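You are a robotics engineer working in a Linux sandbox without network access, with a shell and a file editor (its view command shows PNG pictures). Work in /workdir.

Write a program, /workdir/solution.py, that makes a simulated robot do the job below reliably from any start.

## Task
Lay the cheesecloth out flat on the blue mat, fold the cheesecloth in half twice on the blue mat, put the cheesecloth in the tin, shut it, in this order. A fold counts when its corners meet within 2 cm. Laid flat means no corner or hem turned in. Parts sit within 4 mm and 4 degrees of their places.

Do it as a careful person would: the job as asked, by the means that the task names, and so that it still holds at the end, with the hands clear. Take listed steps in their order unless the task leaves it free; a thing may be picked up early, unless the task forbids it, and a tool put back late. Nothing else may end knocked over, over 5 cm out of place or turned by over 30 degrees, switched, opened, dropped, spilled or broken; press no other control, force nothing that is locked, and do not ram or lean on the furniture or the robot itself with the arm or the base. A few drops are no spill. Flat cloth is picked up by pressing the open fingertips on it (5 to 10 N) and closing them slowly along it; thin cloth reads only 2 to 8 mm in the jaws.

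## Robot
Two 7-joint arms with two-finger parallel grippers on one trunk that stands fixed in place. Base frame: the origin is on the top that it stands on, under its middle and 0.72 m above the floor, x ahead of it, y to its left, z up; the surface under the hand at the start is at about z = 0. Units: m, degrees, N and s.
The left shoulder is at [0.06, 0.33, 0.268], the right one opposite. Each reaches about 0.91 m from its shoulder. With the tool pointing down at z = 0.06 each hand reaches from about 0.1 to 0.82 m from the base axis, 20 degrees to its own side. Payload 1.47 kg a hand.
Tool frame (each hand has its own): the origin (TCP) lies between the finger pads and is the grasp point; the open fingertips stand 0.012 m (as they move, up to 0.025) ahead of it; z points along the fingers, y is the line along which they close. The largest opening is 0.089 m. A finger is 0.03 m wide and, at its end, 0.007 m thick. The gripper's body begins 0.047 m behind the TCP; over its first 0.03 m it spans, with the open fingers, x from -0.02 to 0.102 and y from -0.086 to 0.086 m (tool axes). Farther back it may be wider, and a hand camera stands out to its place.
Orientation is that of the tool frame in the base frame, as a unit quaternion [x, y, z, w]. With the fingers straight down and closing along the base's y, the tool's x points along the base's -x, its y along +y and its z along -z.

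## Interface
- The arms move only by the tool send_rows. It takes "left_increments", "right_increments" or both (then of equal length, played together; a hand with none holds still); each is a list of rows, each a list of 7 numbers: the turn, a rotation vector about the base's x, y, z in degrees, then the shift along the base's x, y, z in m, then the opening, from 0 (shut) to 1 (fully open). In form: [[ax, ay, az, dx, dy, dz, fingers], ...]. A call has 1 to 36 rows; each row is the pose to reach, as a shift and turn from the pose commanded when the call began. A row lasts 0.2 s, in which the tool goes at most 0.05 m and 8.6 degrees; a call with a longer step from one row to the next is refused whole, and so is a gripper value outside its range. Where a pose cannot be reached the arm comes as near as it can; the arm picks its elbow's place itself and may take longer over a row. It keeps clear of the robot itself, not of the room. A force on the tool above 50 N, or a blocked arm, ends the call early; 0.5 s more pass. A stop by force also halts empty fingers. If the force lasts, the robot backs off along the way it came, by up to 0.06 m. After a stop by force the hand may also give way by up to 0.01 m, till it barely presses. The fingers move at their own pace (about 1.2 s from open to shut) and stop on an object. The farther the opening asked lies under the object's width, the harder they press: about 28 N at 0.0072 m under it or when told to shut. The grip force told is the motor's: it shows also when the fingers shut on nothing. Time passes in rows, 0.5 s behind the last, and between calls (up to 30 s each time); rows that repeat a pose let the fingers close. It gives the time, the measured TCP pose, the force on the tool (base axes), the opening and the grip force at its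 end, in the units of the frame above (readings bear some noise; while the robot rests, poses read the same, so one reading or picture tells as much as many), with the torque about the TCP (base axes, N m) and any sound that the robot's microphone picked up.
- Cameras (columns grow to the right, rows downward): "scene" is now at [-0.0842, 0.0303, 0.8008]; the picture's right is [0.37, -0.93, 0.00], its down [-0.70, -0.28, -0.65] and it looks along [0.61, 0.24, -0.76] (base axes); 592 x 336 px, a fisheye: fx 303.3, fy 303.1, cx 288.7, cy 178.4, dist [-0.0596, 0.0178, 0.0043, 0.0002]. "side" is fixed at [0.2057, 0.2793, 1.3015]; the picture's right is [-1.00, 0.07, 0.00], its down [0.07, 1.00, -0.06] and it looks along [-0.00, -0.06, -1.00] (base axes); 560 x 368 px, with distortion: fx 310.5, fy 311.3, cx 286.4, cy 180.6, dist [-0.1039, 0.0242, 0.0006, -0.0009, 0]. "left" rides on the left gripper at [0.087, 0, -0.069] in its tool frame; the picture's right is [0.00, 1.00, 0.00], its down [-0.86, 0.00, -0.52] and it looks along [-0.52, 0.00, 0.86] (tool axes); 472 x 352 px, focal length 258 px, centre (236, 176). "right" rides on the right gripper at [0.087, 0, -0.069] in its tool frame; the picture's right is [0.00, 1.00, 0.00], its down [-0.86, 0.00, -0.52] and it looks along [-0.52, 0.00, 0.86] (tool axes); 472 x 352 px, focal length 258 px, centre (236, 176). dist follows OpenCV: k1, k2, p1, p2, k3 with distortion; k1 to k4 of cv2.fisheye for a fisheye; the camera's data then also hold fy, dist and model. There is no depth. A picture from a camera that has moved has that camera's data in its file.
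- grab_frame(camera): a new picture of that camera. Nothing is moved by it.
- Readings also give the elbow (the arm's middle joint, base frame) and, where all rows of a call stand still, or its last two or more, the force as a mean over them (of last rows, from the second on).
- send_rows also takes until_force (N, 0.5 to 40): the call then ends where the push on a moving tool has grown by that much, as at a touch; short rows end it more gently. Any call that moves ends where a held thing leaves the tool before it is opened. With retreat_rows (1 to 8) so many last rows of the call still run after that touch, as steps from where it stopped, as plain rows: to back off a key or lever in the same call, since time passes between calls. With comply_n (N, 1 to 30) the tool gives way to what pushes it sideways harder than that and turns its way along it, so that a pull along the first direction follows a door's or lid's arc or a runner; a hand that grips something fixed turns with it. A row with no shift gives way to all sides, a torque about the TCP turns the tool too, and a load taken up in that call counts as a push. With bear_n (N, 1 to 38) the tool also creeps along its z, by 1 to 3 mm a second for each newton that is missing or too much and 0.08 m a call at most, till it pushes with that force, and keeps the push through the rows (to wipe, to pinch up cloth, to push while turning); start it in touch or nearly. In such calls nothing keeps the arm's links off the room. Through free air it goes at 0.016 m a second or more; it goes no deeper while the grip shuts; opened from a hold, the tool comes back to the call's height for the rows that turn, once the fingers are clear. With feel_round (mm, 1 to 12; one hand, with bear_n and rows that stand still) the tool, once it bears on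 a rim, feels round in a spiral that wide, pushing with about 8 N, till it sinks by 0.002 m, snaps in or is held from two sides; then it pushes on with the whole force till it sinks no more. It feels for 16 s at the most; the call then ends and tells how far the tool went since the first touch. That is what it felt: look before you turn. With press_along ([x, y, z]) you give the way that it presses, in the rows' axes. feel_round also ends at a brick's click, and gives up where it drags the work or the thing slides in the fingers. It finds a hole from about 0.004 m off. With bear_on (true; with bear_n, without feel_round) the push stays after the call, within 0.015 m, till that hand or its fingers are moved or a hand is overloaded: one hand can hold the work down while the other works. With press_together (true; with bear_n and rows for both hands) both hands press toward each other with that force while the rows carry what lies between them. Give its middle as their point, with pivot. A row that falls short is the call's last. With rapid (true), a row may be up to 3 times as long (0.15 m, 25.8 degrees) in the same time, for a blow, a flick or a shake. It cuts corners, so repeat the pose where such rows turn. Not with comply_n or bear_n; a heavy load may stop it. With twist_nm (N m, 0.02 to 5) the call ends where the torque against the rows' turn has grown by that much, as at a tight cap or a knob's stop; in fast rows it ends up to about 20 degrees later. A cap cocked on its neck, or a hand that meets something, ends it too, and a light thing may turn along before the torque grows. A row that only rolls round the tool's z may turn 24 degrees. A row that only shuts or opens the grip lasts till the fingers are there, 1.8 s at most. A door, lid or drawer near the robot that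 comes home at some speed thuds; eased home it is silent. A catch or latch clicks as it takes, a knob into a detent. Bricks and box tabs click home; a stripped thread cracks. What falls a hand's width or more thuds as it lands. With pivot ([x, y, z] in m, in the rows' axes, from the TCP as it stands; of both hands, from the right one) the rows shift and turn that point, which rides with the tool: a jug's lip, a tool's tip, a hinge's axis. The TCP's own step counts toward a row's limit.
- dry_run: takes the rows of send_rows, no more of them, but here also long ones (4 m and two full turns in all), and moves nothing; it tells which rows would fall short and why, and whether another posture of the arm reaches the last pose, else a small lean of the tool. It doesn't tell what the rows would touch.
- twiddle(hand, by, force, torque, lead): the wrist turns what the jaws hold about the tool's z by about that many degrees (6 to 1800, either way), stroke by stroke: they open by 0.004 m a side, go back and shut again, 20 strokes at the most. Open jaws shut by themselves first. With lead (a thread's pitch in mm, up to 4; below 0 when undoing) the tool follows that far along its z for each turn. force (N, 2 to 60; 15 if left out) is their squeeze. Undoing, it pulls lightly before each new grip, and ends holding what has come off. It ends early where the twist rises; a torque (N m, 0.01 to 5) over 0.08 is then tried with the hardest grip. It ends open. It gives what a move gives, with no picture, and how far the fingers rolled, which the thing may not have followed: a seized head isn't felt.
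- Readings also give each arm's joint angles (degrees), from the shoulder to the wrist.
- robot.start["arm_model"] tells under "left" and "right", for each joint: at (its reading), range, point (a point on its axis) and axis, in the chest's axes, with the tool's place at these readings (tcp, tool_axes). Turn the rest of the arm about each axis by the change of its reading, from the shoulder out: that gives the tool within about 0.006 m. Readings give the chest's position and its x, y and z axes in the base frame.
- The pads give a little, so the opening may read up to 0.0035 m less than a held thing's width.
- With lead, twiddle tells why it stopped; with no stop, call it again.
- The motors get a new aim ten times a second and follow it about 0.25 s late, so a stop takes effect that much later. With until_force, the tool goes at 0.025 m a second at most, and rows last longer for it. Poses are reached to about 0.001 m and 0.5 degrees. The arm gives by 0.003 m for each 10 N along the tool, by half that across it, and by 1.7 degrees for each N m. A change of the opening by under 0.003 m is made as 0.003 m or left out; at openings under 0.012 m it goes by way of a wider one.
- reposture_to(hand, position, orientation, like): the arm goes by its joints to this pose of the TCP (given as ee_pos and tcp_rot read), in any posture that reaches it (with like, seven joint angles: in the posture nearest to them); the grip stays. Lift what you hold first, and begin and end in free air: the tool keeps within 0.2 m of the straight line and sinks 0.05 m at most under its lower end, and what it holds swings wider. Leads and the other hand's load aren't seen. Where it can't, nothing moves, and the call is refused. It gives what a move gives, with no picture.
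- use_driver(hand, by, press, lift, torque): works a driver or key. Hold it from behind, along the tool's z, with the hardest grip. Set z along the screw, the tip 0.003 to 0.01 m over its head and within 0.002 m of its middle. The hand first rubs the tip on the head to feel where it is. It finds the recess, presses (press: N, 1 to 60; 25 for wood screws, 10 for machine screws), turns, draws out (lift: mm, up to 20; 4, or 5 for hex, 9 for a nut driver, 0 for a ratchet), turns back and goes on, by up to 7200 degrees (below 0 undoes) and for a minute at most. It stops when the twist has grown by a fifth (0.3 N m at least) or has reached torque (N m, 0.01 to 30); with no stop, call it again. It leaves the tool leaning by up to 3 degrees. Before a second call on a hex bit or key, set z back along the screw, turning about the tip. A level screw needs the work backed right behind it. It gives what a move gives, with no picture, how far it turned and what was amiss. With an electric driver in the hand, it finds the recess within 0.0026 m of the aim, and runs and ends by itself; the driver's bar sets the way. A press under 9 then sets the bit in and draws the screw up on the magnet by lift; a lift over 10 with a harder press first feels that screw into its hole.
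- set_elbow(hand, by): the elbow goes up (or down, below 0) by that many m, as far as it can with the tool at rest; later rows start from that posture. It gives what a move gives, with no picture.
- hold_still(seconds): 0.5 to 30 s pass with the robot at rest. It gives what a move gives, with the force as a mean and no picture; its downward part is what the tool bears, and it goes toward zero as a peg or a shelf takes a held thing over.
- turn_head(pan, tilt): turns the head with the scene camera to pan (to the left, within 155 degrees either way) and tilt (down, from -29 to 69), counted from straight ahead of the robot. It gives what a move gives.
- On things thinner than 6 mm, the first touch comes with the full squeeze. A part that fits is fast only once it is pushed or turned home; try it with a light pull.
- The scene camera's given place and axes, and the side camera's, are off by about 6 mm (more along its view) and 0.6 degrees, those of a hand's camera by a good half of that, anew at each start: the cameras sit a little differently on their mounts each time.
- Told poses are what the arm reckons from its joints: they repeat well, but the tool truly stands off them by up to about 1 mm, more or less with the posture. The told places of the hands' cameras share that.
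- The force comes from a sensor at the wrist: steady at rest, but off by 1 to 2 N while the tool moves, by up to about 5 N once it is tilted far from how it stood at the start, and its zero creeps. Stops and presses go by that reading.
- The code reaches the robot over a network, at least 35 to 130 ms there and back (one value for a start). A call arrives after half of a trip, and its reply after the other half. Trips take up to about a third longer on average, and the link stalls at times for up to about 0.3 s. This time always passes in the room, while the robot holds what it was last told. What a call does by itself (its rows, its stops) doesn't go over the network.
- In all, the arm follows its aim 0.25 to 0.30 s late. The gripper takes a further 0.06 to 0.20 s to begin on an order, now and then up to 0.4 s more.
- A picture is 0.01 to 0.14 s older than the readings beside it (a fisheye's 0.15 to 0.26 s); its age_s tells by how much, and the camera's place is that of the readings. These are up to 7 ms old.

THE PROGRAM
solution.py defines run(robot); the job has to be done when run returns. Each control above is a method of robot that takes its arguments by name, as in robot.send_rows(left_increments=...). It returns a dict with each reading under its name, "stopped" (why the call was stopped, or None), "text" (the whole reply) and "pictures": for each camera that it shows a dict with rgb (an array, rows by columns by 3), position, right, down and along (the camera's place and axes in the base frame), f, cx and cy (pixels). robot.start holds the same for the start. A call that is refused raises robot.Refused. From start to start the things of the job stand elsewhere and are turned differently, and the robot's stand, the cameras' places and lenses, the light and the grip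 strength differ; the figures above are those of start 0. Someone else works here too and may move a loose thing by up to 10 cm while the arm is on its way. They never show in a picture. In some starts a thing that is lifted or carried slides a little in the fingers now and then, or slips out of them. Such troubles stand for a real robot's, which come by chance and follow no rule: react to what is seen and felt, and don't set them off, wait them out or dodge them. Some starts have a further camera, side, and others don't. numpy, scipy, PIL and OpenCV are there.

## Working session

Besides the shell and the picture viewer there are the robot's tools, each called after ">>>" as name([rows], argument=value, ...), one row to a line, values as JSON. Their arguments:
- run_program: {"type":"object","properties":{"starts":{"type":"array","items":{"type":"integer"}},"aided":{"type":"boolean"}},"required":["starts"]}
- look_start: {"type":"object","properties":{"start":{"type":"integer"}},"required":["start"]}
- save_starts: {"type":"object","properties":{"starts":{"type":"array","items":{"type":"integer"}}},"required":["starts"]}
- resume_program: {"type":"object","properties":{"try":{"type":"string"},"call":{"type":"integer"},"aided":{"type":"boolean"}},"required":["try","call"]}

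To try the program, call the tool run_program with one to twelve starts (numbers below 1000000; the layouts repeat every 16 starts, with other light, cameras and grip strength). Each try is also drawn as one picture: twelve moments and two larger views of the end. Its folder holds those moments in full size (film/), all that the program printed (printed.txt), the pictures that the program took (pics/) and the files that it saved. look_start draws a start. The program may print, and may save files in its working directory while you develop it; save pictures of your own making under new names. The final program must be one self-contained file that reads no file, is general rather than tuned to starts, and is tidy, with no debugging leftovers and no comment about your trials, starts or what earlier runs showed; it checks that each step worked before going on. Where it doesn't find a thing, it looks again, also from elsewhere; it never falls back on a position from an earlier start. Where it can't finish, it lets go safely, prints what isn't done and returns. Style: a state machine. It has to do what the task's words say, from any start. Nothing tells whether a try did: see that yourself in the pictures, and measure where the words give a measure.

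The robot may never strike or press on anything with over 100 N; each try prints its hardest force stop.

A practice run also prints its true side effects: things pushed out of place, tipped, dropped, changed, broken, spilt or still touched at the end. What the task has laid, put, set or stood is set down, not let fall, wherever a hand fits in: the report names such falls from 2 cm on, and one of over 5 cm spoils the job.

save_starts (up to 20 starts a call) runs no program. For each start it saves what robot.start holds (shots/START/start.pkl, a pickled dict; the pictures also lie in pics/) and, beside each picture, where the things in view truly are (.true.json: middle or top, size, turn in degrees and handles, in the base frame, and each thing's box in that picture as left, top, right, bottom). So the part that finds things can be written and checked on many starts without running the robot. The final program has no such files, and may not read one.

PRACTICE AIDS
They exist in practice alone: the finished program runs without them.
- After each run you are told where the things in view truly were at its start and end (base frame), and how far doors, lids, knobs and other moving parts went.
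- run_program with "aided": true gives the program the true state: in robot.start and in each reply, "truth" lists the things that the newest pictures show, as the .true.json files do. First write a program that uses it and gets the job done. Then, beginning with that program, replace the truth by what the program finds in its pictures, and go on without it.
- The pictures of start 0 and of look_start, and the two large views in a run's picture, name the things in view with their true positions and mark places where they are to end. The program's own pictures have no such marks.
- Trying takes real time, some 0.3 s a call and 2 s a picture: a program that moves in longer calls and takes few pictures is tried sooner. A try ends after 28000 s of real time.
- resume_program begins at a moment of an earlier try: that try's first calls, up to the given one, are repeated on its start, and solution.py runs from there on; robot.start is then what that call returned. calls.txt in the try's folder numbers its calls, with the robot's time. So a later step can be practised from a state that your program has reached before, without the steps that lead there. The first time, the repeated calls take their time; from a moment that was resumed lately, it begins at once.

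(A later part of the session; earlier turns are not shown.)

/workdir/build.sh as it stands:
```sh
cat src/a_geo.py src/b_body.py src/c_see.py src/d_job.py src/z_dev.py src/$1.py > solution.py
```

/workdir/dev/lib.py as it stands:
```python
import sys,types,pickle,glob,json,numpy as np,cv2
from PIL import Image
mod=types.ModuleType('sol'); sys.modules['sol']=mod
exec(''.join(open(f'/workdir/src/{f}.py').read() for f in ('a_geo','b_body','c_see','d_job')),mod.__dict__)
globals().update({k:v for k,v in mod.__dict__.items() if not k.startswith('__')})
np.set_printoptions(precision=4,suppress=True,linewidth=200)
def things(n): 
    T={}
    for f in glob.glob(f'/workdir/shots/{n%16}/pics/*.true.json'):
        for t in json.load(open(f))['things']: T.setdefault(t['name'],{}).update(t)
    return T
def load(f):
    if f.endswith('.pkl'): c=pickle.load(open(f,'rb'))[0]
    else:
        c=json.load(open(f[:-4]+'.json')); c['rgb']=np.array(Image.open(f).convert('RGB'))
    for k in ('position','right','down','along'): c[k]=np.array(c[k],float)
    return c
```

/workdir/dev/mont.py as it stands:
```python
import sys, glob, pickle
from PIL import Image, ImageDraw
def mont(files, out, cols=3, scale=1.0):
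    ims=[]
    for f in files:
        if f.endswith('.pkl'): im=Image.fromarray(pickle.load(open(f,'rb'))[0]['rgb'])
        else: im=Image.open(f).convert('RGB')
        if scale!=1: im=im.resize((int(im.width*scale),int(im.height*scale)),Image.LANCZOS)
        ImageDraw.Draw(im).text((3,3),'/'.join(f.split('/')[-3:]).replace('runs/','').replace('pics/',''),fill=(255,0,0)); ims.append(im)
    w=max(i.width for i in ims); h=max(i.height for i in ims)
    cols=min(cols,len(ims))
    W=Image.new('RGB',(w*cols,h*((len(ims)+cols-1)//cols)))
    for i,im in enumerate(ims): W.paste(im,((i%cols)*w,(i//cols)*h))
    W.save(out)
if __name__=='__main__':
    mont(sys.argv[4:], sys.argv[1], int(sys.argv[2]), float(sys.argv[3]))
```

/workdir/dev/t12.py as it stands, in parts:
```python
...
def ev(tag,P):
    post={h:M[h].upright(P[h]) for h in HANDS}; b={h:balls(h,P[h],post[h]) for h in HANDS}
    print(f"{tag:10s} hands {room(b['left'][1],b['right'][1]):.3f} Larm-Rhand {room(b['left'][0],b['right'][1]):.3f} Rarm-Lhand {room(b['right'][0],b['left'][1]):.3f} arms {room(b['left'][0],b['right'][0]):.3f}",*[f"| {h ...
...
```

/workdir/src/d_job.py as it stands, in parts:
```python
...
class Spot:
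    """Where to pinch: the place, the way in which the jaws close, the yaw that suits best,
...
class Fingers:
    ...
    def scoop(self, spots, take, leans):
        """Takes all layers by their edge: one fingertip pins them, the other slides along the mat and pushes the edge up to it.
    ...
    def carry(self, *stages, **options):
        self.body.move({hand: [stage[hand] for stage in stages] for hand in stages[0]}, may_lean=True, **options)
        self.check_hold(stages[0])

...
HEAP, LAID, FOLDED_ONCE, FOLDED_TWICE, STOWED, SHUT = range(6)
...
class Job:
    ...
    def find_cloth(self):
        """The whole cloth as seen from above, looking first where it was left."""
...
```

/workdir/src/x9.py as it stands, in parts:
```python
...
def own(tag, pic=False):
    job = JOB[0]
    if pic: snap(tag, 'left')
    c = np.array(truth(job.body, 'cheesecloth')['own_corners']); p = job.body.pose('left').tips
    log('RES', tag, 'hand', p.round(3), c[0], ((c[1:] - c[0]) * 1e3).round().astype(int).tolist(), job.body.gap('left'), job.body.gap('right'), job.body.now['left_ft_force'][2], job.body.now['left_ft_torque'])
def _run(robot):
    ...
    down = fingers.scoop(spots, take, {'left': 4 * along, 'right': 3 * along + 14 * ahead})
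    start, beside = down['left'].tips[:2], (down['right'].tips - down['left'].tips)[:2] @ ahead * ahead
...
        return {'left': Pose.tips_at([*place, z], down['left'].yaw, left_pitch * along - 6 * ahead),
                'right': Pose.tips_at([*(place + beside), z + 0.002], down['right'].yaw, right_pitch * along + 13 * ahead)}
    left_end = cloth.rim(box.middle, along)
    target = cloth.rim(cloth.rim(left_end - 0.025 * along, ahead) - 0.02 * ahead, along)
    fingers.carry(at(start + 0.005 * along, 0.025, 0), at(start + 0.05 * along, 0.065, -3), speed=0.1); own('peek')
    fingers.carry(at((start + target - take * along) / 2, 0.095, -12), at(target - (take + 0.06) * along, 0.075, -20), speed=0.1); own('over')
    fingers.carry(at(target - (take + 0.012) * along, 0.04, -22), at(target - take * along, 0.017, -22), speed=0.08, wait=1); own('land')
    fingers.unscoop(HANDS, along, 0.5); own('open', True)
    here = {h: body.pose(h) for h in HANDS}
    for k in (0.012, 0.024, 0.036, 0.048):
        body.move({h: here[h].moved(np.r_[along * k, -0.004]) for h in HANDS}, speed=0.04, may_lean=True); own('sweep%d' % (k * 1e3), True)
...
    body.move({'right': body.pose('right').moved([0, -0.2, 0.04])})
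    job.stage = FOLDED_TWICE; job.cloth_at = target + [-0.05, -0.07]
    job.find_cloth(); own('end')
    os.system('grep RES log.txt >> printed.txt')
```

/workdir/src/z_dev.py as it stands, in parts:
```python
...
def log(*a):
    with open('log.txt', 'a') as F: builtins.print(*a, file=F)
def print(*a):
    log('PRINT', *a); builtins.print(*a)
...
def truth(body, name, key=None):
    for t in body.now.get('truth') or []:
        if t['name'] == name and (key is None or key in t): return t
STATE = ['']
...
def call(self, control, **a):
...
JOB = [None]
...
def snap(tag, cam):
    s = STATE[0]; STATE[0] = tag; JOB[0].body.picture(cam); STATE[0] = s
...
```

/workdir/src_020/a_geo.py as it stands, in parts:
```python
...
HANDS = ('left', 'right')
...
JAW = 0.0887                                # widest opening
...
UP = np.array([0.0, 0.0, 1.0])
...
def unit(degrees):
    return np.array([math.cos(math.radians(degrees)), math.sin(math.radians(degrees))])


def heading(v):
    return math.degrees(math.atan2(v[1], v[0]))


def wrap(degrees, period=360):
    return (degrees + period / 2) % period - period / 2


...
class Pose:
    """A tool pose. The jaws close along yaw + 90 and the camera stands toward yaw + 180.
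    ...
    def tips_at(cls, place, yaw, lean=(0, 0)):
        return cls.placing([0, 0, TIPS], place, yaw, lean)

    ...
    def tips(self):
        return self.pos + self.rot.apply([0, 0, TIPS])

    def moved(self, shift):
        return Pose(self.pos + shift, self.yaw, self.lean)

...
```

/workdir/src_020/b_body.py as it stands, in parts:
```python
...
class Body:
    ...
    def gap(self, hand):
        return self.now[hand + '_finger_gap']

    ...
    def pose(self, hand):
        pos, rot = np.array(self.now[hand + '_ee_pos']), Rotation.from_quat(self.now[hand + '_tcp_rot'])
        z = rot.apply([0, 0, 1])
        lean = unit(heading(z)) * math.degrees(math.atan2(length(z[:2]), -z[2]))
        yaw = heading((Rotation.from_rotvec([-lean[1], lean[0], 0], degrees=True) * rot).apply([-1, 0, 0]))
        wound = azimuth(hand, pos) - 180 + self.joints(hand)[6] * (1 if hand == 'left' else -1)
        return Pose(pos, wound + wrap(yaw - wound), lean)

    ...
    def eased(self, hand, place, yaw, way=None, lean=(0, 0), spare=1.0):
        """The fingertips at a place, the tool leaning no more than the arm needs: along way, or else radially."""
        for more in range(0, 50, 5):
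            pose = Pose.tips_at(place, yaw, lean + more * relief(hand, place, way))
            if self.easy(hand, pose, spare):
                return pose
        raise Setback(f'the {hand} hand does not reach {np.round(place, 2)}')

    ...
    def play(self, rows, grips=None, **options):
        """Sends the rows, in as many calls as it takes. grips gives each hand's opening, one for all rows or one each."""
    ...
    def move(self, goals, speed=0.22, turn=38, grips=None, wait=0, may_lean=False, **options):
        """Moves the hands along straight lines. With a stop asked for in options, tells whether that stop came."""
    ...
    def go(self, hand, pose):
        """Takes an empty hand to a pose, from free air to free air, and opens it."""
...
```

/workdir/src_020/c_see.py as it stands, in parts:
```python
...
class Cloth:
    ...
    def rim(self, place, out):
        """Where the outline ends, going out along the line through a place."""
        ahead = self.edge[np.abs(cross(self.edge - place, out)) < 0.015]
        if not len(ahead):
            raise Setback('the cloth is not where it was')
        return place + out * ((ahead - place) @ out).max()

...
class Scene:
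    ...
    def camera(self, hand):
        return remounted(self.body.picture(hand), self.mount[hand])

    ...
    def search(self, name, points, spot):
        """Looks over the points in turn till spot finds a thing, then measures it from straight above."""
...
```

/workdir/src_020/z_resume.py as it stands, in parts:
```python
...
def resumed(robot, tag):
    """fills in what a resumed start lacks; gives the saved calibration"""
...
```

>>> resume_program(try="021_start116", call=74, aided=true)

```text
start 116: the program ran to its end; ended at 182 s after 14 calls; force stops 0; side effects: none; picture: runs/024_start116/film.png
truly, at the start (base frame, m): cheesecloth middle [0.307, -0.13, 0.018], its own corners [[0.217, -0.14, 0.001], [0.213, -0.053, 0.001], [0.297, -0.019, 0.001], [0.443, -0.204, 0.001]], 36% lying open; blue mat top [0.325, 0.25, 0.003], turned 90.0 degrees; tin top [0.402, 0.59, 0.004], turned 90.0 degrees; tin lid middle [-0.012, 0.582, 0.02], turned 94.0 degrees; tin middle [0.402, 0.59, 0.025], turned 90.0 degrees
truly, at the end (base frame, m): cheesecloth middle [0.398, 0.309, 0.008], its own corners [[0.459, 0.384, 0.004], [0.465, 0.381, 0.005], [0.463, 0.377, 0.024], [0.448, 0.363, 0.025]], 26% lying open; blue mat top [0.325, 0.25, 0.003], turned 90.0 degrees; tin top [0.402, 0.59, 0.004], turned 90.0 degrees; tin lid middle [-0.012, 0.582, 0.02], turned 94.0 degrees; tin middle [0.402, 0.59, 0.025], turned 90.0 degrees
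ody.move({h: here[h].moved(np.r_[along * k, -0.004]) for h in HANDS}, speed=0.04); own('sweep%d' % (k * 1e3), True)
    ~~~~~~~~~^^^^^^^^^^^^^^^^^^^^^^^^^^^^^^^^^^^^^^^^^^^^^^^^^^^^^^^^^^^^^^^^^^^^^^^^^
  File "solution.py", line 279, in move
    raise Setback(f'the {hand} arm cannot go straight to {poses[-1].pos.round(2)}')
<run_path>.Setback: the right arm cannot go straight to [0.33 0.38 0.04]

['x'] 107
```

```bash
cd /workdir/dev; d=$(ls -d ../runs/* | tail -1); grep RES $d/log.txt; python3 mont.py /tmp/m1.png 3 1.0 $(ls $d/p*.pkl | tail -9)
```

```text
RES peek hand [0.444 0.163 0.057] [0.461 0.375 0.004] [[7, -4, 1], [0, -215, 51], [-9, -213, 50]] 0.0047 0.0023 -0.3 [-0.03, -0.02, -0.01]
RES over hand [0.446 0.292 0.075] [0.461 0.377 0.004] [[6, -4, 1], [2, -87, 70], [-7, -87, 68]] 0.0047 0.0023 0.5 [-0.01, -0.04, 0.01]
RES land hand [0.446 0.353 0.017] [0.459 0.383 0.004] [[6, -3, 2], [4, -33, 11], [-6, -32, 11]] 0.0047 0.0023 -0.1 [-0.26, 0.02, 0.02]
RES open hand [0.446 0.374 0.025] [0.459 0.384 0.004] [[6, -3, 1], [4, -7, 20], [-11, -21, 21]] 0.0441 0.0441 -0.1 [0.0, -0.02, 0.0]
```

View /tmp/m1.png

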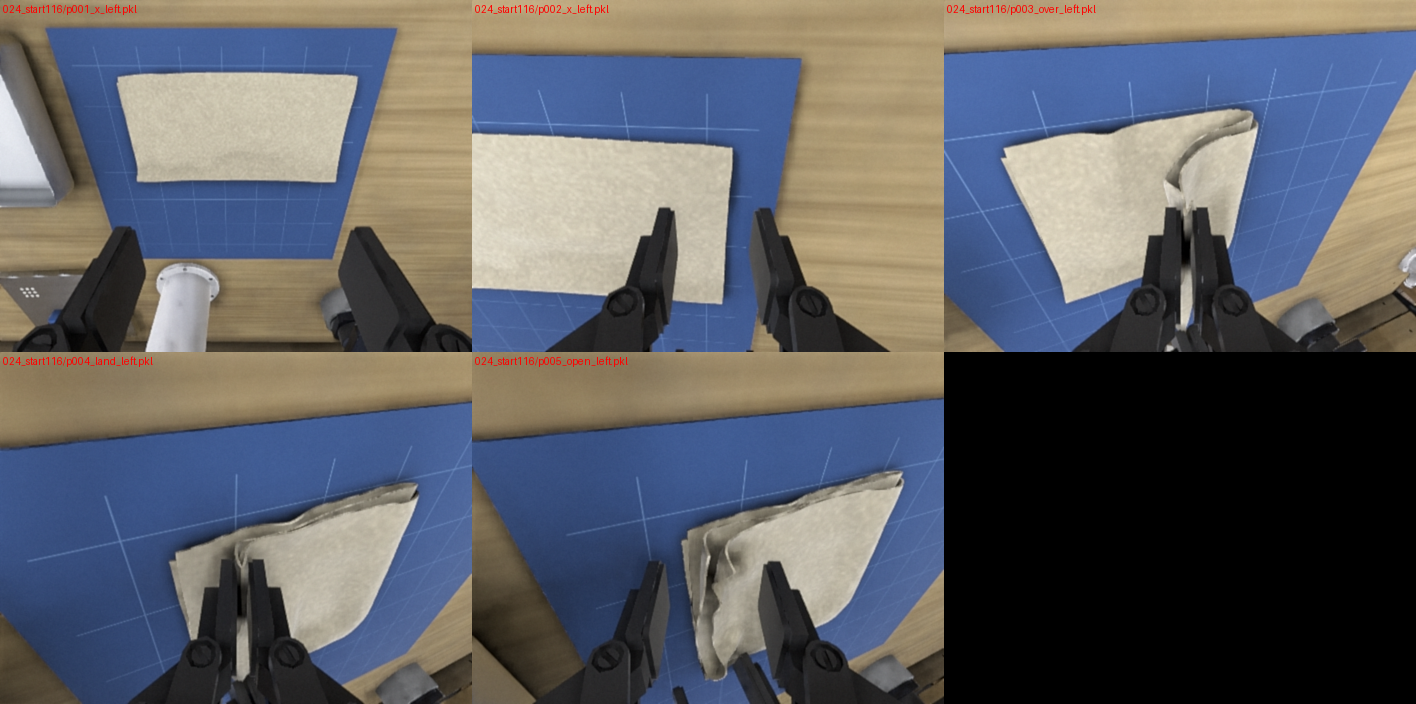

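```bash
cd /workdir; python3 - <<'EOF'
p='/workdir/src/x9.py'; s=open(p).read()
s=s.replace("def at(place, z, left_pitch, right_pitch=4):","def at(place, z, left_pitch, right_pitch=10):")
s=s.replace("body.move({h: here[h].moved(np.r_[along * k, -0.004]) for h in HANDS}, speed=0.04)","body.move({h: here[h].moved(np.r_[along * k, -0.004]) for h in HANDS}, speed=0.04, may_lean=True)")
s=s.replace("own('over', True)","own('over')").replace("own('land', True)","own('land')")
s=s.replace("body.move({hand: body.pose(hand).moved(0.06 * UP) for hand in HANDS}); own('up', True)","body.move({hand: body.pose(hand).moved(0.06 * UP) for hand in HANDS}, may_lean=True); own('up', True)")
open(p,'w').write(s)
EOF
sh build.sh x9
```

```text
(no output)
```

>>> resume_program(try="021_start116", call=74, aided=true)

```text
start 116: the program ran to its end; ended at 198 s after 27 calls; force stops 0; side effects: none; picture: runs/025_start116/film.png
truly, at the start (base frame, m): cheesecloth middle [0.307, -0.13, 0.018], its own corners [[0.217, -0.14, 0.001], [0.213, -0.053, 0.001], [0.297, -0.019, 0.001], [0.443, -0.204, 0.001]], 36% lying open; blue mat top [0.325, 0.25, 0.003], turned 90.0 degrees; tin top [0.402, 0.59, 0.004], turned 90.0 degrees; tin lid middle [-0.012, 0.582, 0.02], turned 94.0 degrees; tin middle [0.402, 0.59, 0.025], turned 90.0 degrees
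truly, at the end (base frame, m): cheesecloth middle [0.396, 0.311, 0.008], its own corners [[0.459, 0.382, 0.004], [0.465, 0.378, 0.005], [0.462, 0.378, 0.023], [0.451, 0.362, 0.026]], 26% lying open; blue mat top [0.325, 0.25, 0.003], turned 90.0 degrees; tin top [0.402, 0.59, 0.004], turned 90.0 degrees; tin lid middle [-0.012, 0.582, 0.02], turned 94.0 degrees; tin middle [0.402, 0.59, 0.025], turned 90.0 degrees
['x'] 134
and [0.445 0.163 0.057] [0.46  0.376 0.004] [[7, -3, 1], [0, -215, 50], [-7, -214, 45]] 0.0047 0.0027 -0.1 [0.07, -0.1, 0.01]
RES over hand [0.447 0.292 0.075] [0.46  0.377 0.004] [[7, -4, 1], [2, -87, 70], [-5, -88, 65]] 0.0043 0.0027 -0.2 [0.01, -0.04, 0.0]
RES land hand [0.446 0.351 0.018] [0.46  0.38  0.004] [[6, -4, 3], [1, -31, 12], [-6, -32, 9]] 0.0043 0.0027 2.0 [-0.01, -0.07, -0.01]
RES open hand [0.446 0.374 0.025] [0.459 0.381 0.004] [[6, -3, 1], [3, -12, 18], [-9, -21, 21]] 0.0445 0.0445 -0.3 [-0.01, -0.05, 0.01]
RES sweep12 hand [0.446 0.385 0.021] [0.459 0.382 0.004] [[6, -4, 1], [2, -2, 18], [-9, -19, 22]] 0.0445 0.0445 -0.4 [-0.02, -0.07, 0.02]
RES sweep24 hand [0.446 0.398 0.021] [0.459 0.382 0.004] [[6, -4, 1], [2, -4, 19], [-8, -20, 22]] 0.0445 0.0445 -0.2 [-0.03, -0.04, 0.0]
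RES sweep36 hand [0.446 0.41  0.021] [0.459 0.382 0.004] [[6, -4, 1], [3, -4, 19], [-8, -20, 22]] 0.0445 0.0445 -0.1 [0.0, -0.02, 0.0]
RES sweep48 hand [0.446 0.421 0.022] [0.459 0.382 0.004] [[6, -4, 1], [3, -4, 19], [-8, -20, 22]] 0.0445 0.0445 -0.3 [-0.02, -0.06, 0.01]
RES up hand [0.446 0.421 0.082] [0.459 0.382 0.004] [[6, -4, 1], [3, -4, 19], [-8, -20, 22]] 0.0445 0.0445 -0.3 [-0.04, -0.05, 0.02]
RES end hand [0.422 0.312 0.186] [0.459 0.382 0.004] [[6, -4, 1], [3, -4, 19], [-8, -20, 22]] 0.0885 0.0885 -0.3 [0.0, -0.09, -0.01]
```

```bash
cd /workdir/dev; d=$(ls -d ../runs/* | tail -1); grep RES $d/log.txt; python3 mont.py /tmp/m1.png 3 1.0 $(ls $d/p*.pkl | tail -6)
```

```text
RES peek hand [0.445 0.163 0.057] [0.46  0.376 0.004] [[7, -3, 1], [0, -215, 50], [-7, -214, 45]] 0.0047 0.0027 -0.1 [0.07, -0.1, 0.01]
RES over hand [0.447 0.292 0.075] [0.46  0.377 0.004] [[7, -4, 1], [2, -87, 70], [-5, -88, 65]] 0.0043 0.0027 -0.2 [0.01, -0.04, 0.0]
RES land hand [0.446 0.351 0.018] [0.46  0.38  0.004] [[6, -4, 3], [1, -31, 12], [-6, -32, 9]] 0.0043 0.0027 2.0 [-0.01, -0.07, -0.01]
RES open hand [0.446 0.374 0.025] [0.459 0.381 0.004] [[6, -3, 1], [3, -12, 18], [-9, -21, 21]] 0.0445 0.0445 -0.3 [-0.01, -0.05, 0.01]
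RES sweep12 hand [0.446 0.385 0.021] [0.459 0.382 0.004] [[6, -4, 1], [2, -2, 18], [-9, -19, 22]] 0.0445 0.0445 -0.4 [-0.02, -0.07, 0.02]
RES sweep24 hand [0.446 0.398 0.021] [0.459 0.382 0.004] [[6, -4, 1], [2, -4, 19], [-8, -20, 22]] 0.0445 0.0445 -0.2 [-0.03, -0.04, 0.0]
RES sweep36 hand [0.446 0.41  0.021] [0.459 0.382 0.004] [[6, -4, 1], [3, -4, 19], [-8, -20, 22]] 0.0445 0.0445 -0.1 [0.0, -0.02, 0.0]
RES sweep48 hand [0.446 0.421 0.022] [0.459 0.382 0.004] [[6, -4, 1], [3, -4, 19], [-8, -20, 22]] 0.0445 0.0445 -0.3 [-0.02, -0.06, 0.01]
RES up hand [0.446 0.421 0.082] [0.459 0.382 0.004] [[6, -4, 1], [3, -4, 19], [-8, -20, 22]] 0.0445 0.0445 -0.3 [-0.04, -0.05, 0.02]
RES end hand [0.422 0.312 0.186] [0.459 0.382 0.004] [[6, -4, 1], [3, -4, 19], [-8, -20, 22]] 0.0885 0.0885 -0.3 [0.0, -0.09, -0.01]
```

View /tmp/m1.png

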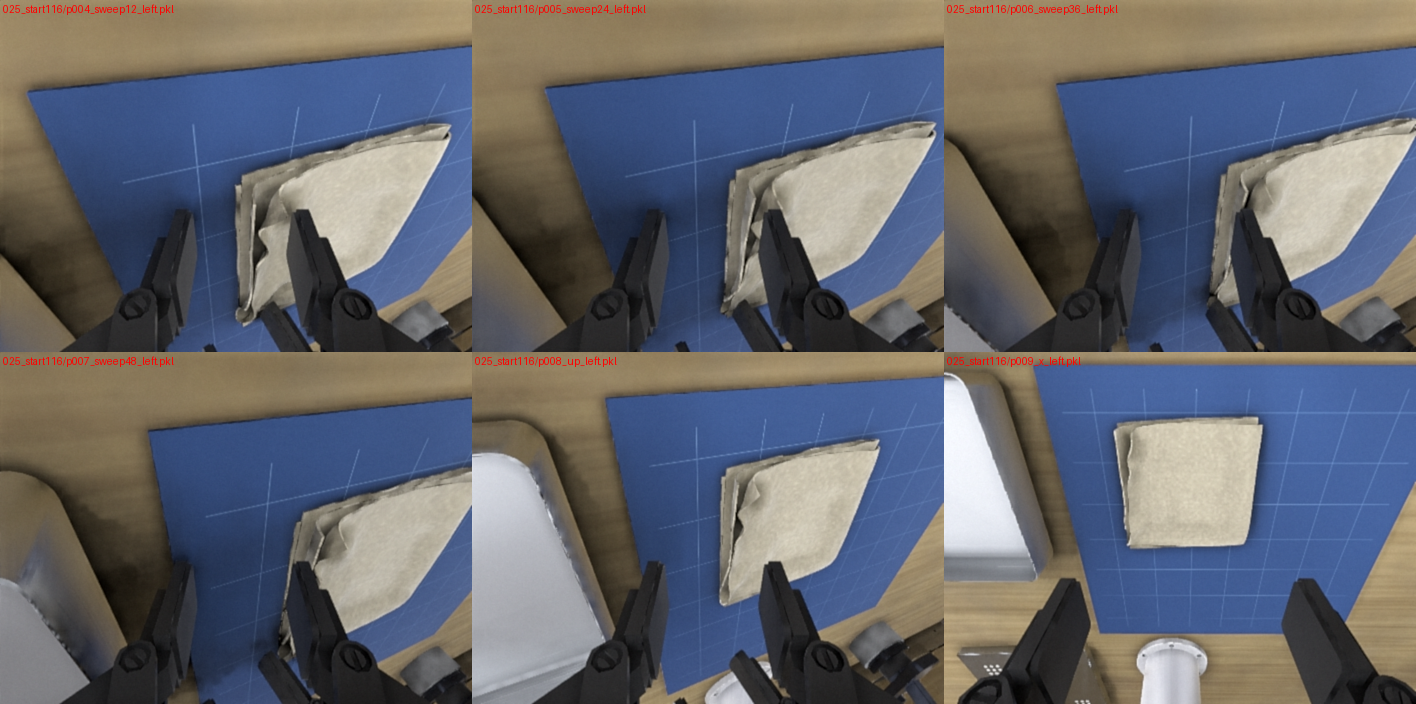

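```bash
cd /workdir; python3 - <<'EOF'
p='/workdir/src/x9.py'; s=open(p).read()
a=s.index("    here = {h: body.pose(h) for h in HANDS}"); b=s.index("    job.stage = FOLDED_TWICE")
s=s[:a]+'''    body.move({'right': [body.pose('right').moved([0, 0, 0.04]), body.pose('right').moved([0, -0.25, 0.08])]}, may_lean=True)
    def finger(offset, z, pitch=8):
        pose = Pose.tips_at([*(target + 0.006 * ahead + offset * along), z], down['left'].yaw, pitch * along)
        side = pose.rot.apply([0, 1, 0]); side *= np.sign(side[:2] @ along)
        return {'left': pose.moved(side * 0.5 * JAW / 2)}
    body.move({'left': [finger(-0.04, 0.03, -10)['left'], finger(-0.04, 0.012)['left']]}, speed=0.06); own('down', True)
    for k in (-0.02, -0.005, 0.012):
        body.move(finger(k, 0.012), speed=0.04); own('sweep%d' % (k * 1e3), True)
    body.move(finger(0.012, 0.05)); own('up', True)
    body.move({'left': [finger(-0.04, 0.05)['left'], finger(-0.04, 0.011)['left'], finger(-0.012, 0.011)['left']]}, speed=0.06); own('again')
    body.call('send_rows', left_increments=[[0] * 6 + [0.5]] * 10, bear_n=8); own('press')
    body.move(finger(-0.012, 0.05)); own('up', True)
'''+s[b:]
open(p,'w').write(s)
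EOF
sh build.sh x9
```

```text
(no output)
```

>>> resume_program(try="021_start116", call=74, aided=true)

```text
start 116: the program ran to its end; ended at 204 s after 31 calls; force stops 0; side effects: none; picture: runs/026_start116/film.png
truly, at the start (base frame, m): cheesecloth middle [0.307, -0.13, 0.018], its own corners [[0.217, -0.14, 0.001], [0.213, -0.053, 0.001], [0.297, -0.019, 0.001], [0.443, -0.204, 0.001]], 36% lying open; blue mat top [0.325, 0.25, 0.003], turned 90.0 degrees; tin top [0.402, 0.59, 0.004], turned 90.0 degrees; tin lid middle [-0.012, 0.582, 0.02], turned 94.0 degrees; tin middle [0.402, 0.59, 0.025], turned 90.0 degrees
truly, at the end (base frame, m): cheesecloth middle [0.397, 0.313, 0.009], its own corners [[0.462, 0.38, 0.004], [0.467, 0.378, 0.005], [0.463, 0.389, 0.016], [0.461, 0.382, 0.019]], 25% lying open; blue mat top [0.325, 0.25, 0.003], turned 90.0 degrees; tin top [0.402, 0.59, 0.004], turned 90.0 degrees; tin lid middle [-0.012, 0.582, 0.02], turned 94.0 degrees; tin middle [0.402, 0.59, 0.025], turned 90.0 degrees
['x'] 136
and [0.445 0.163 0.057] [0.461 0.375 0.004] [[7, -3, 1], [2, -215, 52], [-3, -215, 50]] 0.0066 0.002 -0.6 [-0.02, -0.02, 0.01]
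RES over hand [0.446 0.292 0.075] [0.461 0.375 0.004] [[7, -3, 1], [3, -85, 72], [-2, -87, 68]] 0.0062 0.002 -0.5 [0.0, -0.06, 0.01]
RES land hand [0.447 0.351 0.017] [0.461 0.377 0.004] [[6, -2, 1], [4, -28, 13], [-1, -30, 10]] 0.0062 0.002 -0.1 [0.01, -0.02, 0.0]
RES open hand [0.446 0.374 0.025] [0.461 0.377 0.004] [[6, -2, 1], [2, 5, 15], [-3, -5, 19]] 0.0441 0.0449 -0.3 [-0.02, -0.05, 0.01]
RES down hand [0.453 0.365 0.015] [0.461 0.377 0.004] [[6, -2, 1], [1, 6, 15], [-2, -2, 18]] 0.0441 0.0449 -0.1 [0.01, -0.07, 0.0]
RES sweep-20 hand [0.452 0.383 0.015] [0.461 0.377 0.004] [[6, -2, 1], [1, 6, 15], [-2, -2, 18]] 0.0441 0.0449 -0.4 [0.02, -0.08, -0.02]
RES sweep-5 hand [0.452 0.399 0.016] [0.461 0.377 0.004] [[6, -2, 1], [1, 9, 12], [-2, 4, 11]] 0.0441 0.0449 -0.1 [0.02, -0.04, 0.0]
RES sweep12 hand [0.453 0.416 0.015] [0.461 0.377 0.004] [[6, -2, 1], [2, 11, 7], [-2, 1, 15]] 0.0441 0.0449 -0.3 [0.0, -0.1, -0.02]
RES up hand [0.452 0.415 0.053] [0.461 0.377 0.004] [[6, -2, 1], [1, 8, 13], [-2, 1, 15]] 0.0441 0.0449 -0.5 [-0.02, -0.04, -0.01]
RES again hand [0.452 0.392 0.014] [0.461 0.377 0.004] [[6, -2, 1], [1, 8, 13], [-2, 1, 15]] 0.0441 0.0449 -0.3 [0.0, -0.07, -0.01]
RES press hand [0.454 0.392 0.008] [0.463 0.38  0.003] [[6, -2, 1], [1, 9, 10], [-2, 4, 9]] 0.0449 0.0449 7.3 [-0.24, -0.01, -0.02]
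RES up hand [0.45  0.393 0.05 ] [0.462 0.38  0.004] [[5, -2, 1], [1, 9, 12], [-1, 2, 15]] 0.0441 0.0449 0.0 [-0.01, -0.02, -0.01]
RES end hand [0.421 0.312 0.185] [0.462 0.38  0.004] [[5, -2, 1], [1, 9, 12], [-1, 2, 15]] 0.0889 0.0889 -0.8 [0.01, -0.07, 0.0]
```

```bash
cd /workdir/dev; d=$(ls -d ../runs/* | tail -1); grep RES $d/log.txt; python3 mont.py /tmp/m1.png 3 1.0 $(ls $d/p*.pkl | tail -6)
```

```text
RES peek hand [0.445 0.163 0.057] [0.461 0.375 0.004] [[7, -3, 1], [2, -215, 52], [-3, -215, 50]] 0.0066 0.002 -0.6 [-0.02, -0.02, 0.01]
RES over hand [0.446 0.292 0.075] [0.461 0.375 0.004] [[7, -3, 1], [3, -85, 72], [-2, -87, 68]] 0.0062 0.002 -0.5 [0.0, -0.06, 0.01]
RES land hand [0.447 0.351 0.017] [0.461 0.377 0.004] [[6, -2, 1], [4, -28, 13], [-1, -30, 10]] 0.0062 0.002 -0.1 [0.01, -0.02, 0.0]
RES open hand [0.446 0.374 0.025] [0.461 0.377 0.004] [[6, -2, 1], [2, 5, 15], [-3, -5, 19]] 0.0441 0.0449 -0.3 [-0.02, -0.05, 0.01]
RES down hand [0.453 0.365 0.015] [0.461 0.377 0.004] [[6, -2, 1], [1, 6, 15], [-2, -2, 18]] 0.0441 0.0449 -0.1 [0.01, -0.07, 0.0]
RES sweep-20 hand [0.452 0.383 0.015] [0.461 0.377 0.004] [[6, -2, 1], [1, 6, 15], [-2, -2, 18]] 0.0441 0.0449 -0.4 [0.02, -0.08, -0.02]
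RES sweep-5 hand [0.452 0.399 0.016] [0.461 0.377 0.004] [[6, -2, 1], [1, 9, 12], [-2, 4, 11]] 0.0441 0.0449 -0.1 [0.02, -0.04, 0.0]
RES sweep12 hand [0.453 0.416 0.015] [0.461 0.377 0.004] [[6, -2, 1], [2, 11, 7], [-2, 1, 15]] 0.0441 0.0449 -0.3 [0.0, -0.1, -0.02]
RES up hand [0.452 0.415 0.053] [0.461 0.377 0.004] [[6, -2, 1], [1, 8, 13], [-2, 1, 15]] 0.0441 0.0449 -0.5 [-0.02, -0.04, -0.01]
RES again hand [0.452 0.392 0.014] [0.461 0.377 0.004] [[6, -2, 1], [1, 8, 13], [-2, 1, 15]] 0.0441 0.0449 -0.3 [0.0, -0.07, -0.01]
RES press hand [0.454 0.392 0.008] [0.463 0.38  0.003] [[6, -2, 1], [1, 9, 10], [-2, 4, 9]] 0.0449 0.0449 7.3 [-0.24, -0.01, -0.02]
RES up hand [0.45  0.393 0.05 ] [0.462 0.38  0.004] [[5, -2, 1], [1, 9, 12], [-1, 2, 15]] 0.0441 0.0449 0.0 [-0.01, -0.02, -0.01]
RES end hand [0.421 0.312 0.185] [0.462 0.38  0.004] [[5, -2, 1], [1, 9, 12], [-1, 2, 15]] 0.0889 0.0889 -0.8 [0.01, -0.07, 0.0]
```

View /tmp/m1.png

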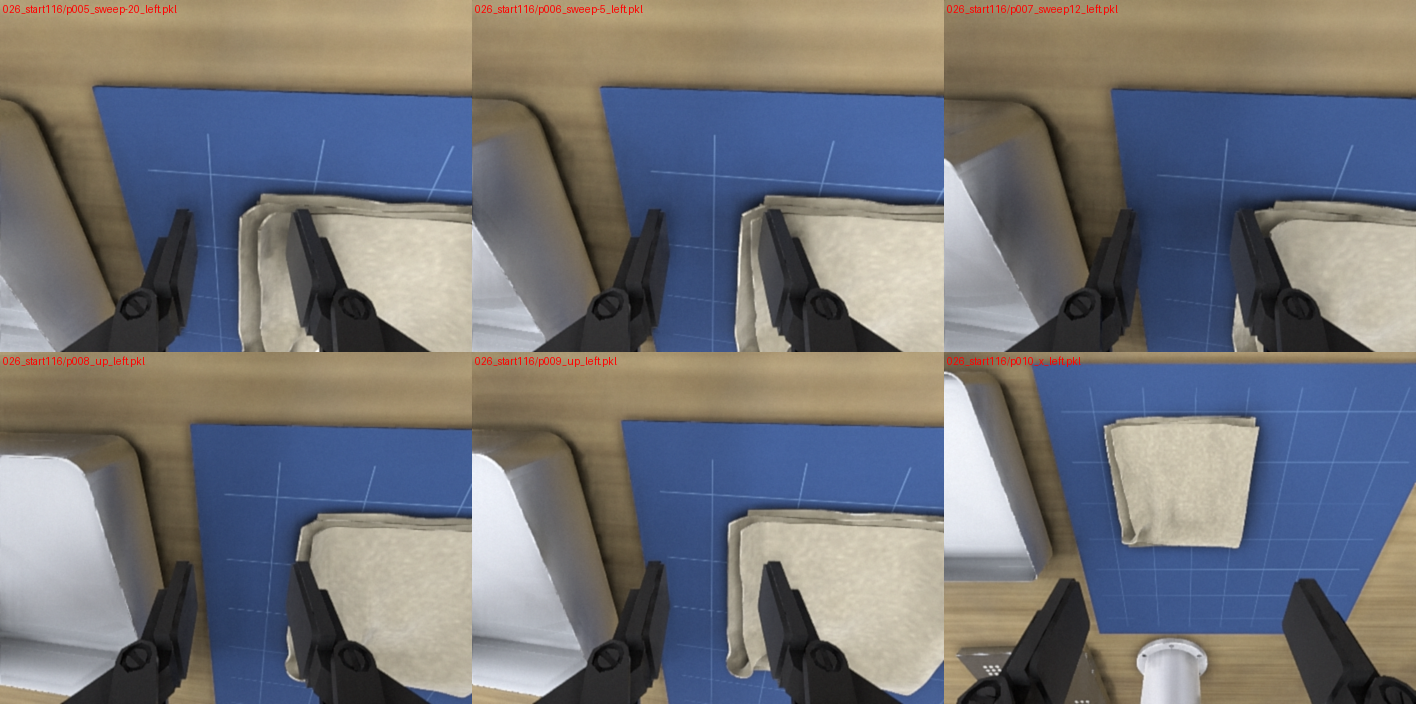

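```bash
cd /workdir/dev; cat t12.py | head -50; cat > t14.py <<'EOF'
from t12 import *
for xf,yl in ((0.405,0.05),(0.46,0.05),(0.46,-0.05)):
  print('far edge',xf,'mat low',yl)
  def P(y,z,pl,pr,ol,orr):
    return {'left':Pose.tips_at([xf-0.018,y,z],-180,(-ol,pl)),'right':Pose.tips_at([xf-0.135,y,z],0,(orr,pr))}
  for tag,a in (('scoop14',(yl+0.04,0.005,3,3,0,14)),('scoop10',(yl+0.04,0.005,3,3,0,10)),('scoop7',(yl+0.04,0.005,3,3,0,7)),('scoop4',(yl+0.04,0.005,3,3,0,4)),('mid',(yl+0.16,0.095,-10,8,6,12)),('land',(yl+0.28,0.017,-20,10,6,12)),('land',(yl+0.28,0.017,-10,10,6,12)),('land',(yl+0.28,0.017,0,10,6,12)),('land',(yl+0.28,0.017,5,15,6,12)),('sweep',(yl+0.35,0.015,5,15,6,12)),('sweep',(yl+0.35,0.015,5,20,6,14))):
    ev(tag,P(*a))
EOF
python3 t14.py 2>&1 | tail -40
```

```text
from lib import *
st=pickle.load(open('/workdir/shots/1/start.pkl','rb'))
M={h:ArmModel(h,st['arm_model'][h],np.array(st['chest position'])) for h in HANDS}
print(np.array(st['arm_model']['left']['range']).round(0).tolist())
def balls(h,pose,post):
    pts=M[h].forward(np.radians(post[0]))[2]
    sh,el,wr=pts[1],pts[3],pts[5]
    base=np.array([*SHOULDER[h],0])
    B=[[*(a+(b-a)*t),r] for a,b,r in ((base,sh,0.05),(sh,el,0.052),(el,wr,0.047)) for t in np.linspace(0,1,9)]
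    H=np.c_[pose.pos+pose.rot.apply(HAND_BALLS[:,:3]),HAND_BALLS[:,3]]
    return np.array(B),H
def room(A,B): return (np.linalg.norm(A[:,None,:3]-B[:,:3],axis=2)-A[:,3:]-B[:,3]).min()
def ev(tag,P):
    post={h:M[h].upright(P[h]) for h in HANDS}; b={h:balls(h,P[h],post[h]) for h in HANDS}
    print(f"{tag:10s} hands {room(b['left'][1],b['right'][1]):.3f} Larm-Rhand {room(b['left'][0],b['right'][1]):.3f} Rarm-Lhand {room(b['right'][0],b['left'][1]):.3f} arms {room(b['left'][0],b['right'][0]):.3f}",*[f"| {h[0]} J4 {post[h][0][3]:.0f} J6 {post[h][0][5]:.0f} J7 {post[h][0][6]:.0f} el {post[h][1].round(2)} e{post[h][2]*1e3:.0f}" for h in HANDS])
if __name__=='__main__':
  for near in ('left','right'):
    for xf,yl in ((0.405,0.05),(0.45,0.05)):
      print('near hand',near,'far edge',xf,'mat low',yl)
      far=OTHER[near]
      def P(y,z,pitch,out=4):
        return {far:Pose.tips_at([xf-0.02,y,z],-180,(-out,pitch)),near:Pose.tips_at([xf-0.135,y,z],-360 if near=='left' else 0,(out,pitch))}
      ev('scoop',P(yl+0.04,0.005,3.5)); ev('drag',P(yl-0.02,0.13,0)); ev('land .22',P(yl+0.17,0.02,-20)); ev('land .28',P(yl+0.23,0.02,-10)); ev('land .34',P(yl+0.29,0.02,0));ev('land .34',P(yl+0.29,0.02,15))
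[[-175.0, 175.0], [-116.0, 118.0], [-175.0, 175.0], [-3.0, 181.0], [-175.0, 175.0], [-95.0, 178.0], [-175.0, 175.0]]
far edge 0.405 mat low 0.05
scoop14    hands 0.060 Larm-Rhand 0.036 Rarm-Lhand 0.097 arms 0.080 | l J4 141 J6 30 J7 41 el [0.15 0.26 0.54] e0 | r J4 135 J6 22 J7 -85 el [ 0.12 -0.21  0.53] e0
scoop10    hands 0.050 Larm-Rhand 0.021 Rarm-Lhand 0.093 arms 0.076 | l J4 141 J6 30 J7 41 el [0.15 0.26 0.54] e0 | r J4 135 J6 22 J7 -96 el [ 0.12 -0.21  0.53] e0
scoop7     hands 0.043 Larm-Rhand 0.010 Rarm-Lhand 0.089 arms 0.072 | l J4 141 J6 30 J7 41 el [0.15 0.26 0.54] e0 | r J4 134 J6 23 J7 -104 el [ 0.12 -0.21  0.53] e0
scoop4     hands 0.036 Larm-Rhand -0.002 Rarm-Lhand 0.083 arms 0.067 | l J4 141 J6 30 J7 41 el [0.15 0.26 0.54] e0 | r J4 133 J6 25 J7 -111 el [ 0.12 -0.21  0.53] e0
mid        hands 0.074 Larm-Rhand 0.041 Rarm-Lhand 0.166 arms 0.110 | l J4 148 J6 48 J7 3 el [0.06 0.33 0.57] e0 | r J4 113 J6 36 J7 -97 el [ 0.11 -0.19  0.52] e0
land       hands 0.078 Larm-Rhand 0.033 Rarm-Lhand 0.190 arms 0.092 | l J4 149 J6 42 J7 -34 el [0.13 0.34 0.56] e0 | r J4 84 J6 37 J7 -95 el [ 0.13 -0.09  0.43] e0
land       hands 0.076 Larm-Rhand 0.033 Rarm-Lhand 0.168 arms 0.093 | l J4 151 J6 36 J7 -19 el [0.11 0.33 0.56] e0 | r J4 84 J6 37 J7 -95 el [ 0.13 -0.09  0.43] e0
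land       hands 0.071 Larm-Rhand 0.025 Rarm-Lhand 0.144 arms 0.077 | l J4 152 J6 34 J7 0 el [0.11 0.33 0.56] e0 | r J4 84 J6 37 J7 -95 el [ 0.13 -0.09  0.43] e0
land       hands 0.071 Larm-Rhand 0.033 Rarm-Lhand 0.142 arms 0.089 | l J4 152 J6 35 J7 10 el [0.11 0.33 0.56] e0 | r J4 91 J6 28 J7 -94 el [ 0.13 -0.1   0.44] e0
sweep      hands 0.071 Larm-Rhand 0.025 Rarm-Lhand 0.145 arms 0.067 | l J4 152 J6 33 J7 0 el [0.12 0.34 0.56] e0 | r J4 65 J6 39 J7 -96 el [ 0.13 -0.06  0.38] e0
sweep      hands 0.077 Larm-Rhand 0.036 Rarm-Lhand 0.159 arms 0.077 | l J4 152 J6 33 J7 0 el [0.12 0.34 0.56] e0 | r J4 74 J6 29 J7 -91 el [ 0.13 -0.07  0.39] e0
far edge 0.46 mat low 0.05
scoop14    hands 0.060 Larm-Rhand 0.028 Rarm-Lhand 0.107 arms 0.082 | l J4 131 J6 33 J7 37 el [0.18 0.25 0.53] e0 | r J4 131 J6 22 J7 -94 el [ 0.14 -0.2   0.53] e0
scoop10    hands 0.050 Larm-Rhand 0.013 Rarm-Lhand 0.102 arms 0.077 | l J4 131 J6 33 J7 37 el [0.18 0.25 0.53] e0 | r J4 130 J6 23 J7 -105 el [ 0.14 -0.2   0.52] e0
scoop7     hands 0.043 Larm-Rhand 0.003 Rarm-Lhand 0.096 arms 0.071 | l J4 131 J6 33 J7 37 el [0.18 0.25 0.53] e0 | r J4 129 J6 25 J7 -112 el [ 0.14 -0.2   0.52] e0
scoop4     hands 0.036 Larm-Rhand -0.007 Rarm-Lhand 0.089 arms 0.064 | l J4 131 J6 33 J7 37 el [0.18 0.25 0.53] e0 | r J4 128 J6 27 J7 -118 el [ 0.14 -0.2   0.52] e0
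mid        hands 0.074 Larm-Rhand 0.036 Rarm-Lhand 0.172 arms 0.108 | l J4 137 J6 49 J7 2 el [0.11 0.32 0.56] e0 | r J4 109 J6 36 J7 -104 el [ 0.13 -0.18  0.52] e0
land       hands 0.078 Larm-Rhand 0.050 Rarm-Lhand 0.194 arms 0.117 | l J4 138 J6 44 J7 -31 el [0.17 0.35 0.55] e0 | r J4 79 J6 39 J7 -101 el [ 0.15 -0.09  0.42] e0
land       hands 0.076 Larm-Rhand 0.033 Rarm-Lhand 0.173 arms 0.095 | l J4 140 J6 39 J7 -17 el [0.16 0.34 0.55] e0 | r J4 79 J6 39 J7 -101 el [ 0.15 -0.09  0.42] e0
land       hands 0.071 Larm-Rhand 0.022 Rarm-Lhand 0.151 arms 0.079 | l J4 141 J6 37 J7 0 el [0.15 0.33 0.55] e0 | r J4 79 J6 39 J7 -101 el [ 0.15 -0.09  0.42] e0
land       hands 0.071 Larm-Rhand 0.031 Rarm-Lhand 0.150 arms 0.092 | l J4 141 J6 37 J7 9 el [0.15 0.33 0.55] e0 | r J4 86 J6 29 J7 -101 el [ 0.15 -0.1   0.43] e0
sweep      hands 0.071 Larm-Rhand 0.023 Rarm-Lhand 0.151 arms 0.079 | l J4 141 J6 36 J7 0 el [0.16 0.34 0.55] e0 | r J4 57 J6 42 J7 -102 el [ 0.15 -0.06  0.35] e0
sweep      hands 0.077 Larm-Rhand 0.042 Rarm-Lhand 0.167 arms 0.103 | l J4 141 J6 36 J7 0 el [0.16 0.34 0.55] e0 | r J4 68 J6 31 J7 -99 el [ 0.15 -0.07  0.37] e0
far edge 0.46 mat low -0.05
scoop14    hands 0.060 Larm-Rhand 0.041 Rarm-Lhand 0.107 arms 0.093 | l J4 117 J6 39 J7 45 el [0.19 0.21 0.51] e0 | r J4 148 J6 14 J7 -94 el [ 0.12 -0.26  0.55] e0
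scoop10    hands 0.050 Larm-Rhand 0.026 Rarm-Lhand 0.106 arms 0.090 | l J4 117 J6 39 J7 45 el [0.19 0.21 0.51] e0 | r J4 148 J6 15 J7 -109 el [ 0.12 -0.25  0.55] e0
scoop7     hands 0.043 Larm-Rhand 0.015 Rarm-Lhand 0.103 arms 0.085 | l J4 117 J6 39 J7 45 el [0.19 0.21 0.51] e0 | r J4 147 J6 17 J7 -118 el [ 0.12 -0.25  0.55] e0
scoop4     hands 0.036 Larm-Rhand 0.003 Rarm-Lhand 0.096 arms 0.078 | l J4 117 J6 39 J7 45 el [0.19 0.21 0.51] e0 | r J4 145 J6 20 J7 -126 el [ 0.13 -0.25  0.55] e0
mid        hands 0.074 Larm-Rhand 0.059 Rarm-Lhand 0.175 arms 0.133 | l J4 131 J6 47 J7 14 el [0.13 0.3  0.56] e0 | r J4 130 J6 29 J7 -108 el [ 0.11 -0.25  0.55] e0
land       hands 0.078 Larm-Rhand 0.065 Rarm-Lhand 0.194 arms 0.135 | l J4 140 J6 39 J7 -23 el [0.16 0.32 0.55] e0 | r J4 107 J6 25 J7 -100 el [ 0.14 -0.14  0.48] e0
land       hands 0.076 Larm-Rhand 0.047 Rarm-Lhand 0.173 arms 0.114 | l J4 140 J6 36 J7 -6 el [0.16 0.31 0.55] e0 | r J4 107 J6 25 J7 -100 el [ 0.14 -0.14  0.48] e0
land       hands 0.071 Larm-Rhand 0.036 Rarm-Lhand 0.150 arms 0.098 | l J4 139 J6 37 J7 12 el [0.16 0.31 0.55] e0 | r J4 107 J6 25 J7 -100 el [ 0.14 -0.14  0.48] e0
land       hands 0.071 Larm-Rhand 0.045 Rarm-Lhand 0.150 arms 0.110 | l J4 137 J6 39 J7 20 el [0.16 0.3  0.55] e0 | r J4 112 J6 17 J7 -101 el [ 0.15 -0.15  0.49] e0
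sweep      hands 0.071 Larm-Rhand 0.035 Rarm-Lhand 0.150 arms 0.097 | l J4 140 J6 37 J7 12 el [0.16 0.32 0.55] e0 | r J4 95 J6 25 J7 -101 el [ 0.15 -0.11  0.45] e0
sweep      hands 0.077 Larm-Rhand 0.056 Rarm-Lhand 0.163 arms 0.119 | l J4 140 J6 37 J7 12 el [0.16 0.32 0.55] e0 | r J4 100 J6 16 J7 -96 el [ 0.15 -0.12  0.45] e0
```

```bash
cd /workdir; cat > src/x9.py <<'EOF'
exec(open('/workdir/src/z_resume.py').read())
RUN = int(re.search(r'/(\d+)_start', os.getcwd()).group(1))
def setup(job): pass
def own(tag, pic=False):
    job = JOB[0]
    if pic: snap(tag, 'left')
    c = np.array(truth(job.body, 'cheesecloth')['own_corners']); p = job.body.pose('left').tips
    log('RES', tag, 'hand', p.round(3), c[0], ((c[1:] - c[0]) * 1e3).round().astype(int).tolist(), job.body.gap('left'), job.body.gap('right'), job.body.now['left_ft_force'][2], job.body.now['left_ft_torque'])
def _run(robot):
    job = self = resumed(robot, '021'); job.stage = FOLDED_ONCE; STATE[0] = 'x'
    job.cloth = job.scene.cloth('left', job.scene.camera('left'))
    body, fingers, scene, cloth, box = self.body, self.fingers, self.scene, self.cloth, self.cloth.box()
    take, tilt = [(0.04, 3.5), (0.05, 3), (0.06, 2.6)][RUN % 3]
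    log('RES', take, tilt)
    along = unit(90 + wrap(box.yaw - 90, 180))
    ahead, end = unit(heading(along) - 90), cloth.rim(box.middle, -along)
    far, near = (cloth.rim(end + 0.03 * along, side) - 0.03 * along for side in (ahead, -ahead))
    spots = {'left': Spot(cloth.rim(far - 0.017 * ahead, -along), along, -180, 90),
             'right': Spot(cloth.rim(near + 0.012 * ahead, -along), along, 0, 90)}
    body.go('left', body.eased('left', [*(far + 0.2 * along), 0.1], -180))
    down = fingers.scoop(spots, take, {'left': tilt * along, 'right': tilt * along + 14 * ahead})
    start, beside = down['left'].tips[:2], (down['right'].tips - down['left'].tips)[:2] @ ahead * ahead
    def at(place, z, left_pitch, right_pitch, opening=0):
        poses = {'left': Pose.tips_at([*place, z], down['left'].yaw, left_pitch * along - 4 * ahead),
                'right': Pose.tips_at([*(place + beside), z + 0.005], down['right'].yaw, right_pitch * along + 13 * ahead)}
        for h, pose in poses.items():
            side = pose.rot.apply([0, 1, 0]); poses[h] = pose.moved(side * np.sign(side[:2] @ along) * opening * JAW / 2)
        return poses
    left_end = cloth.rim(box.middle, along)
    target = cloth.rim(cloth.rim(left_end - 0.025 * along, ahead) - 0.017 * ahead, along)
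    fingers.carry(at(start + 0.005 * along, 0.025, 0, 4), at(start + 0.05 * along, 0.06, -3, 6), speed=0.1); own('peek')
    fingers.carry(at((start + target - take * along) / 2, 0.085, -10, 8), at(target - (take + 0.05) * along, 0.07, -12, 12), speed=0.1); own('over')
    land = target - (take + 0.004) * along
    fingers.carry(at(land - 0.01 * along, 0.04, -8, 14), at(land, 0.014, 0, 15), speed=0.08, wait=1); own('land', True)
    ops = [0.12, 0.24, 0.36, 0.45, 0.45]
    body.play({h: [at(land, 0.014, 4 * o / 0.45, 15 + 5 * o / 0.45, o)[h] for o in ops] for h in HANDS}, dict.fromkeys(HANDS, ops)); own('open', True)
    for k in (-0.02, -0.005, 0.012):
        body.move(at(target + k * along, 0.012, 4, 22, 0.45), speed=0.04); own('sweep%d' % (k * 1e3), k != -0.005)
    body.move(at(target, 0.06, 0, 22, 0.45)); own('up', True)
    body.move({'right': body.pose('right').moved([0, -0.25, 0.04])}, may_lean=True)
    job.stage = FOLDED_TWICE; job.cloth_at = target + [-0.05, -0.07]
    job.find_cloth(); own('end')
EOF
sh build.sh x9
```

```text
(no output)
```

>>> resume_program(try="021_start116", call=74, aided=true)

```text
start 116: the program ran to its end; ended at 197 s after 25 calls; force stops 0; side effects: none; picture: runs/027_start116/film.png
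truly, at the start (base frame, m): cheesecloth middle [0.307, -0.13, 0.018], its own corners [[0.217, -0.14, 0.001], [0.213, -0.053, 0.001], [0.297, -0.019, 0.001], [0.443, -0.204, 0.001]], 36% lying open; blue mat top [0.325, 0.25, 0.003], turned 90.0 degrees; tin top [0.402, 0.59, 0.004], turned 90.0 degrees; tin lid middle [-0.012, 0.582, 0.02], turned 94.0 degrees; tin middle [0.402, 0.59, 0.025], turned 90.0 degrees
truly, at the end (base frame, m): cheesecloth middle [0.394, 0.31, 0.008], its own corners [[0.463, 0.379, 0.004], [0.47, 0.376, 0.005], [0.464, 0.379, 0.018], [0.459, 0.371, 0.02]], 27% lying open; blue mat top [0.325, 0.25, 0.003], turned 90.0 degrees; tin top [0.402, 0.59, 0.004], turned 90.0 degrees; tin lid middle [-0.012, 0.582, 0.02], turned 94.0 degrees; tin middle [0.402, 0.59, 0.025], turned 90.0 degrees
['x'] 115
```

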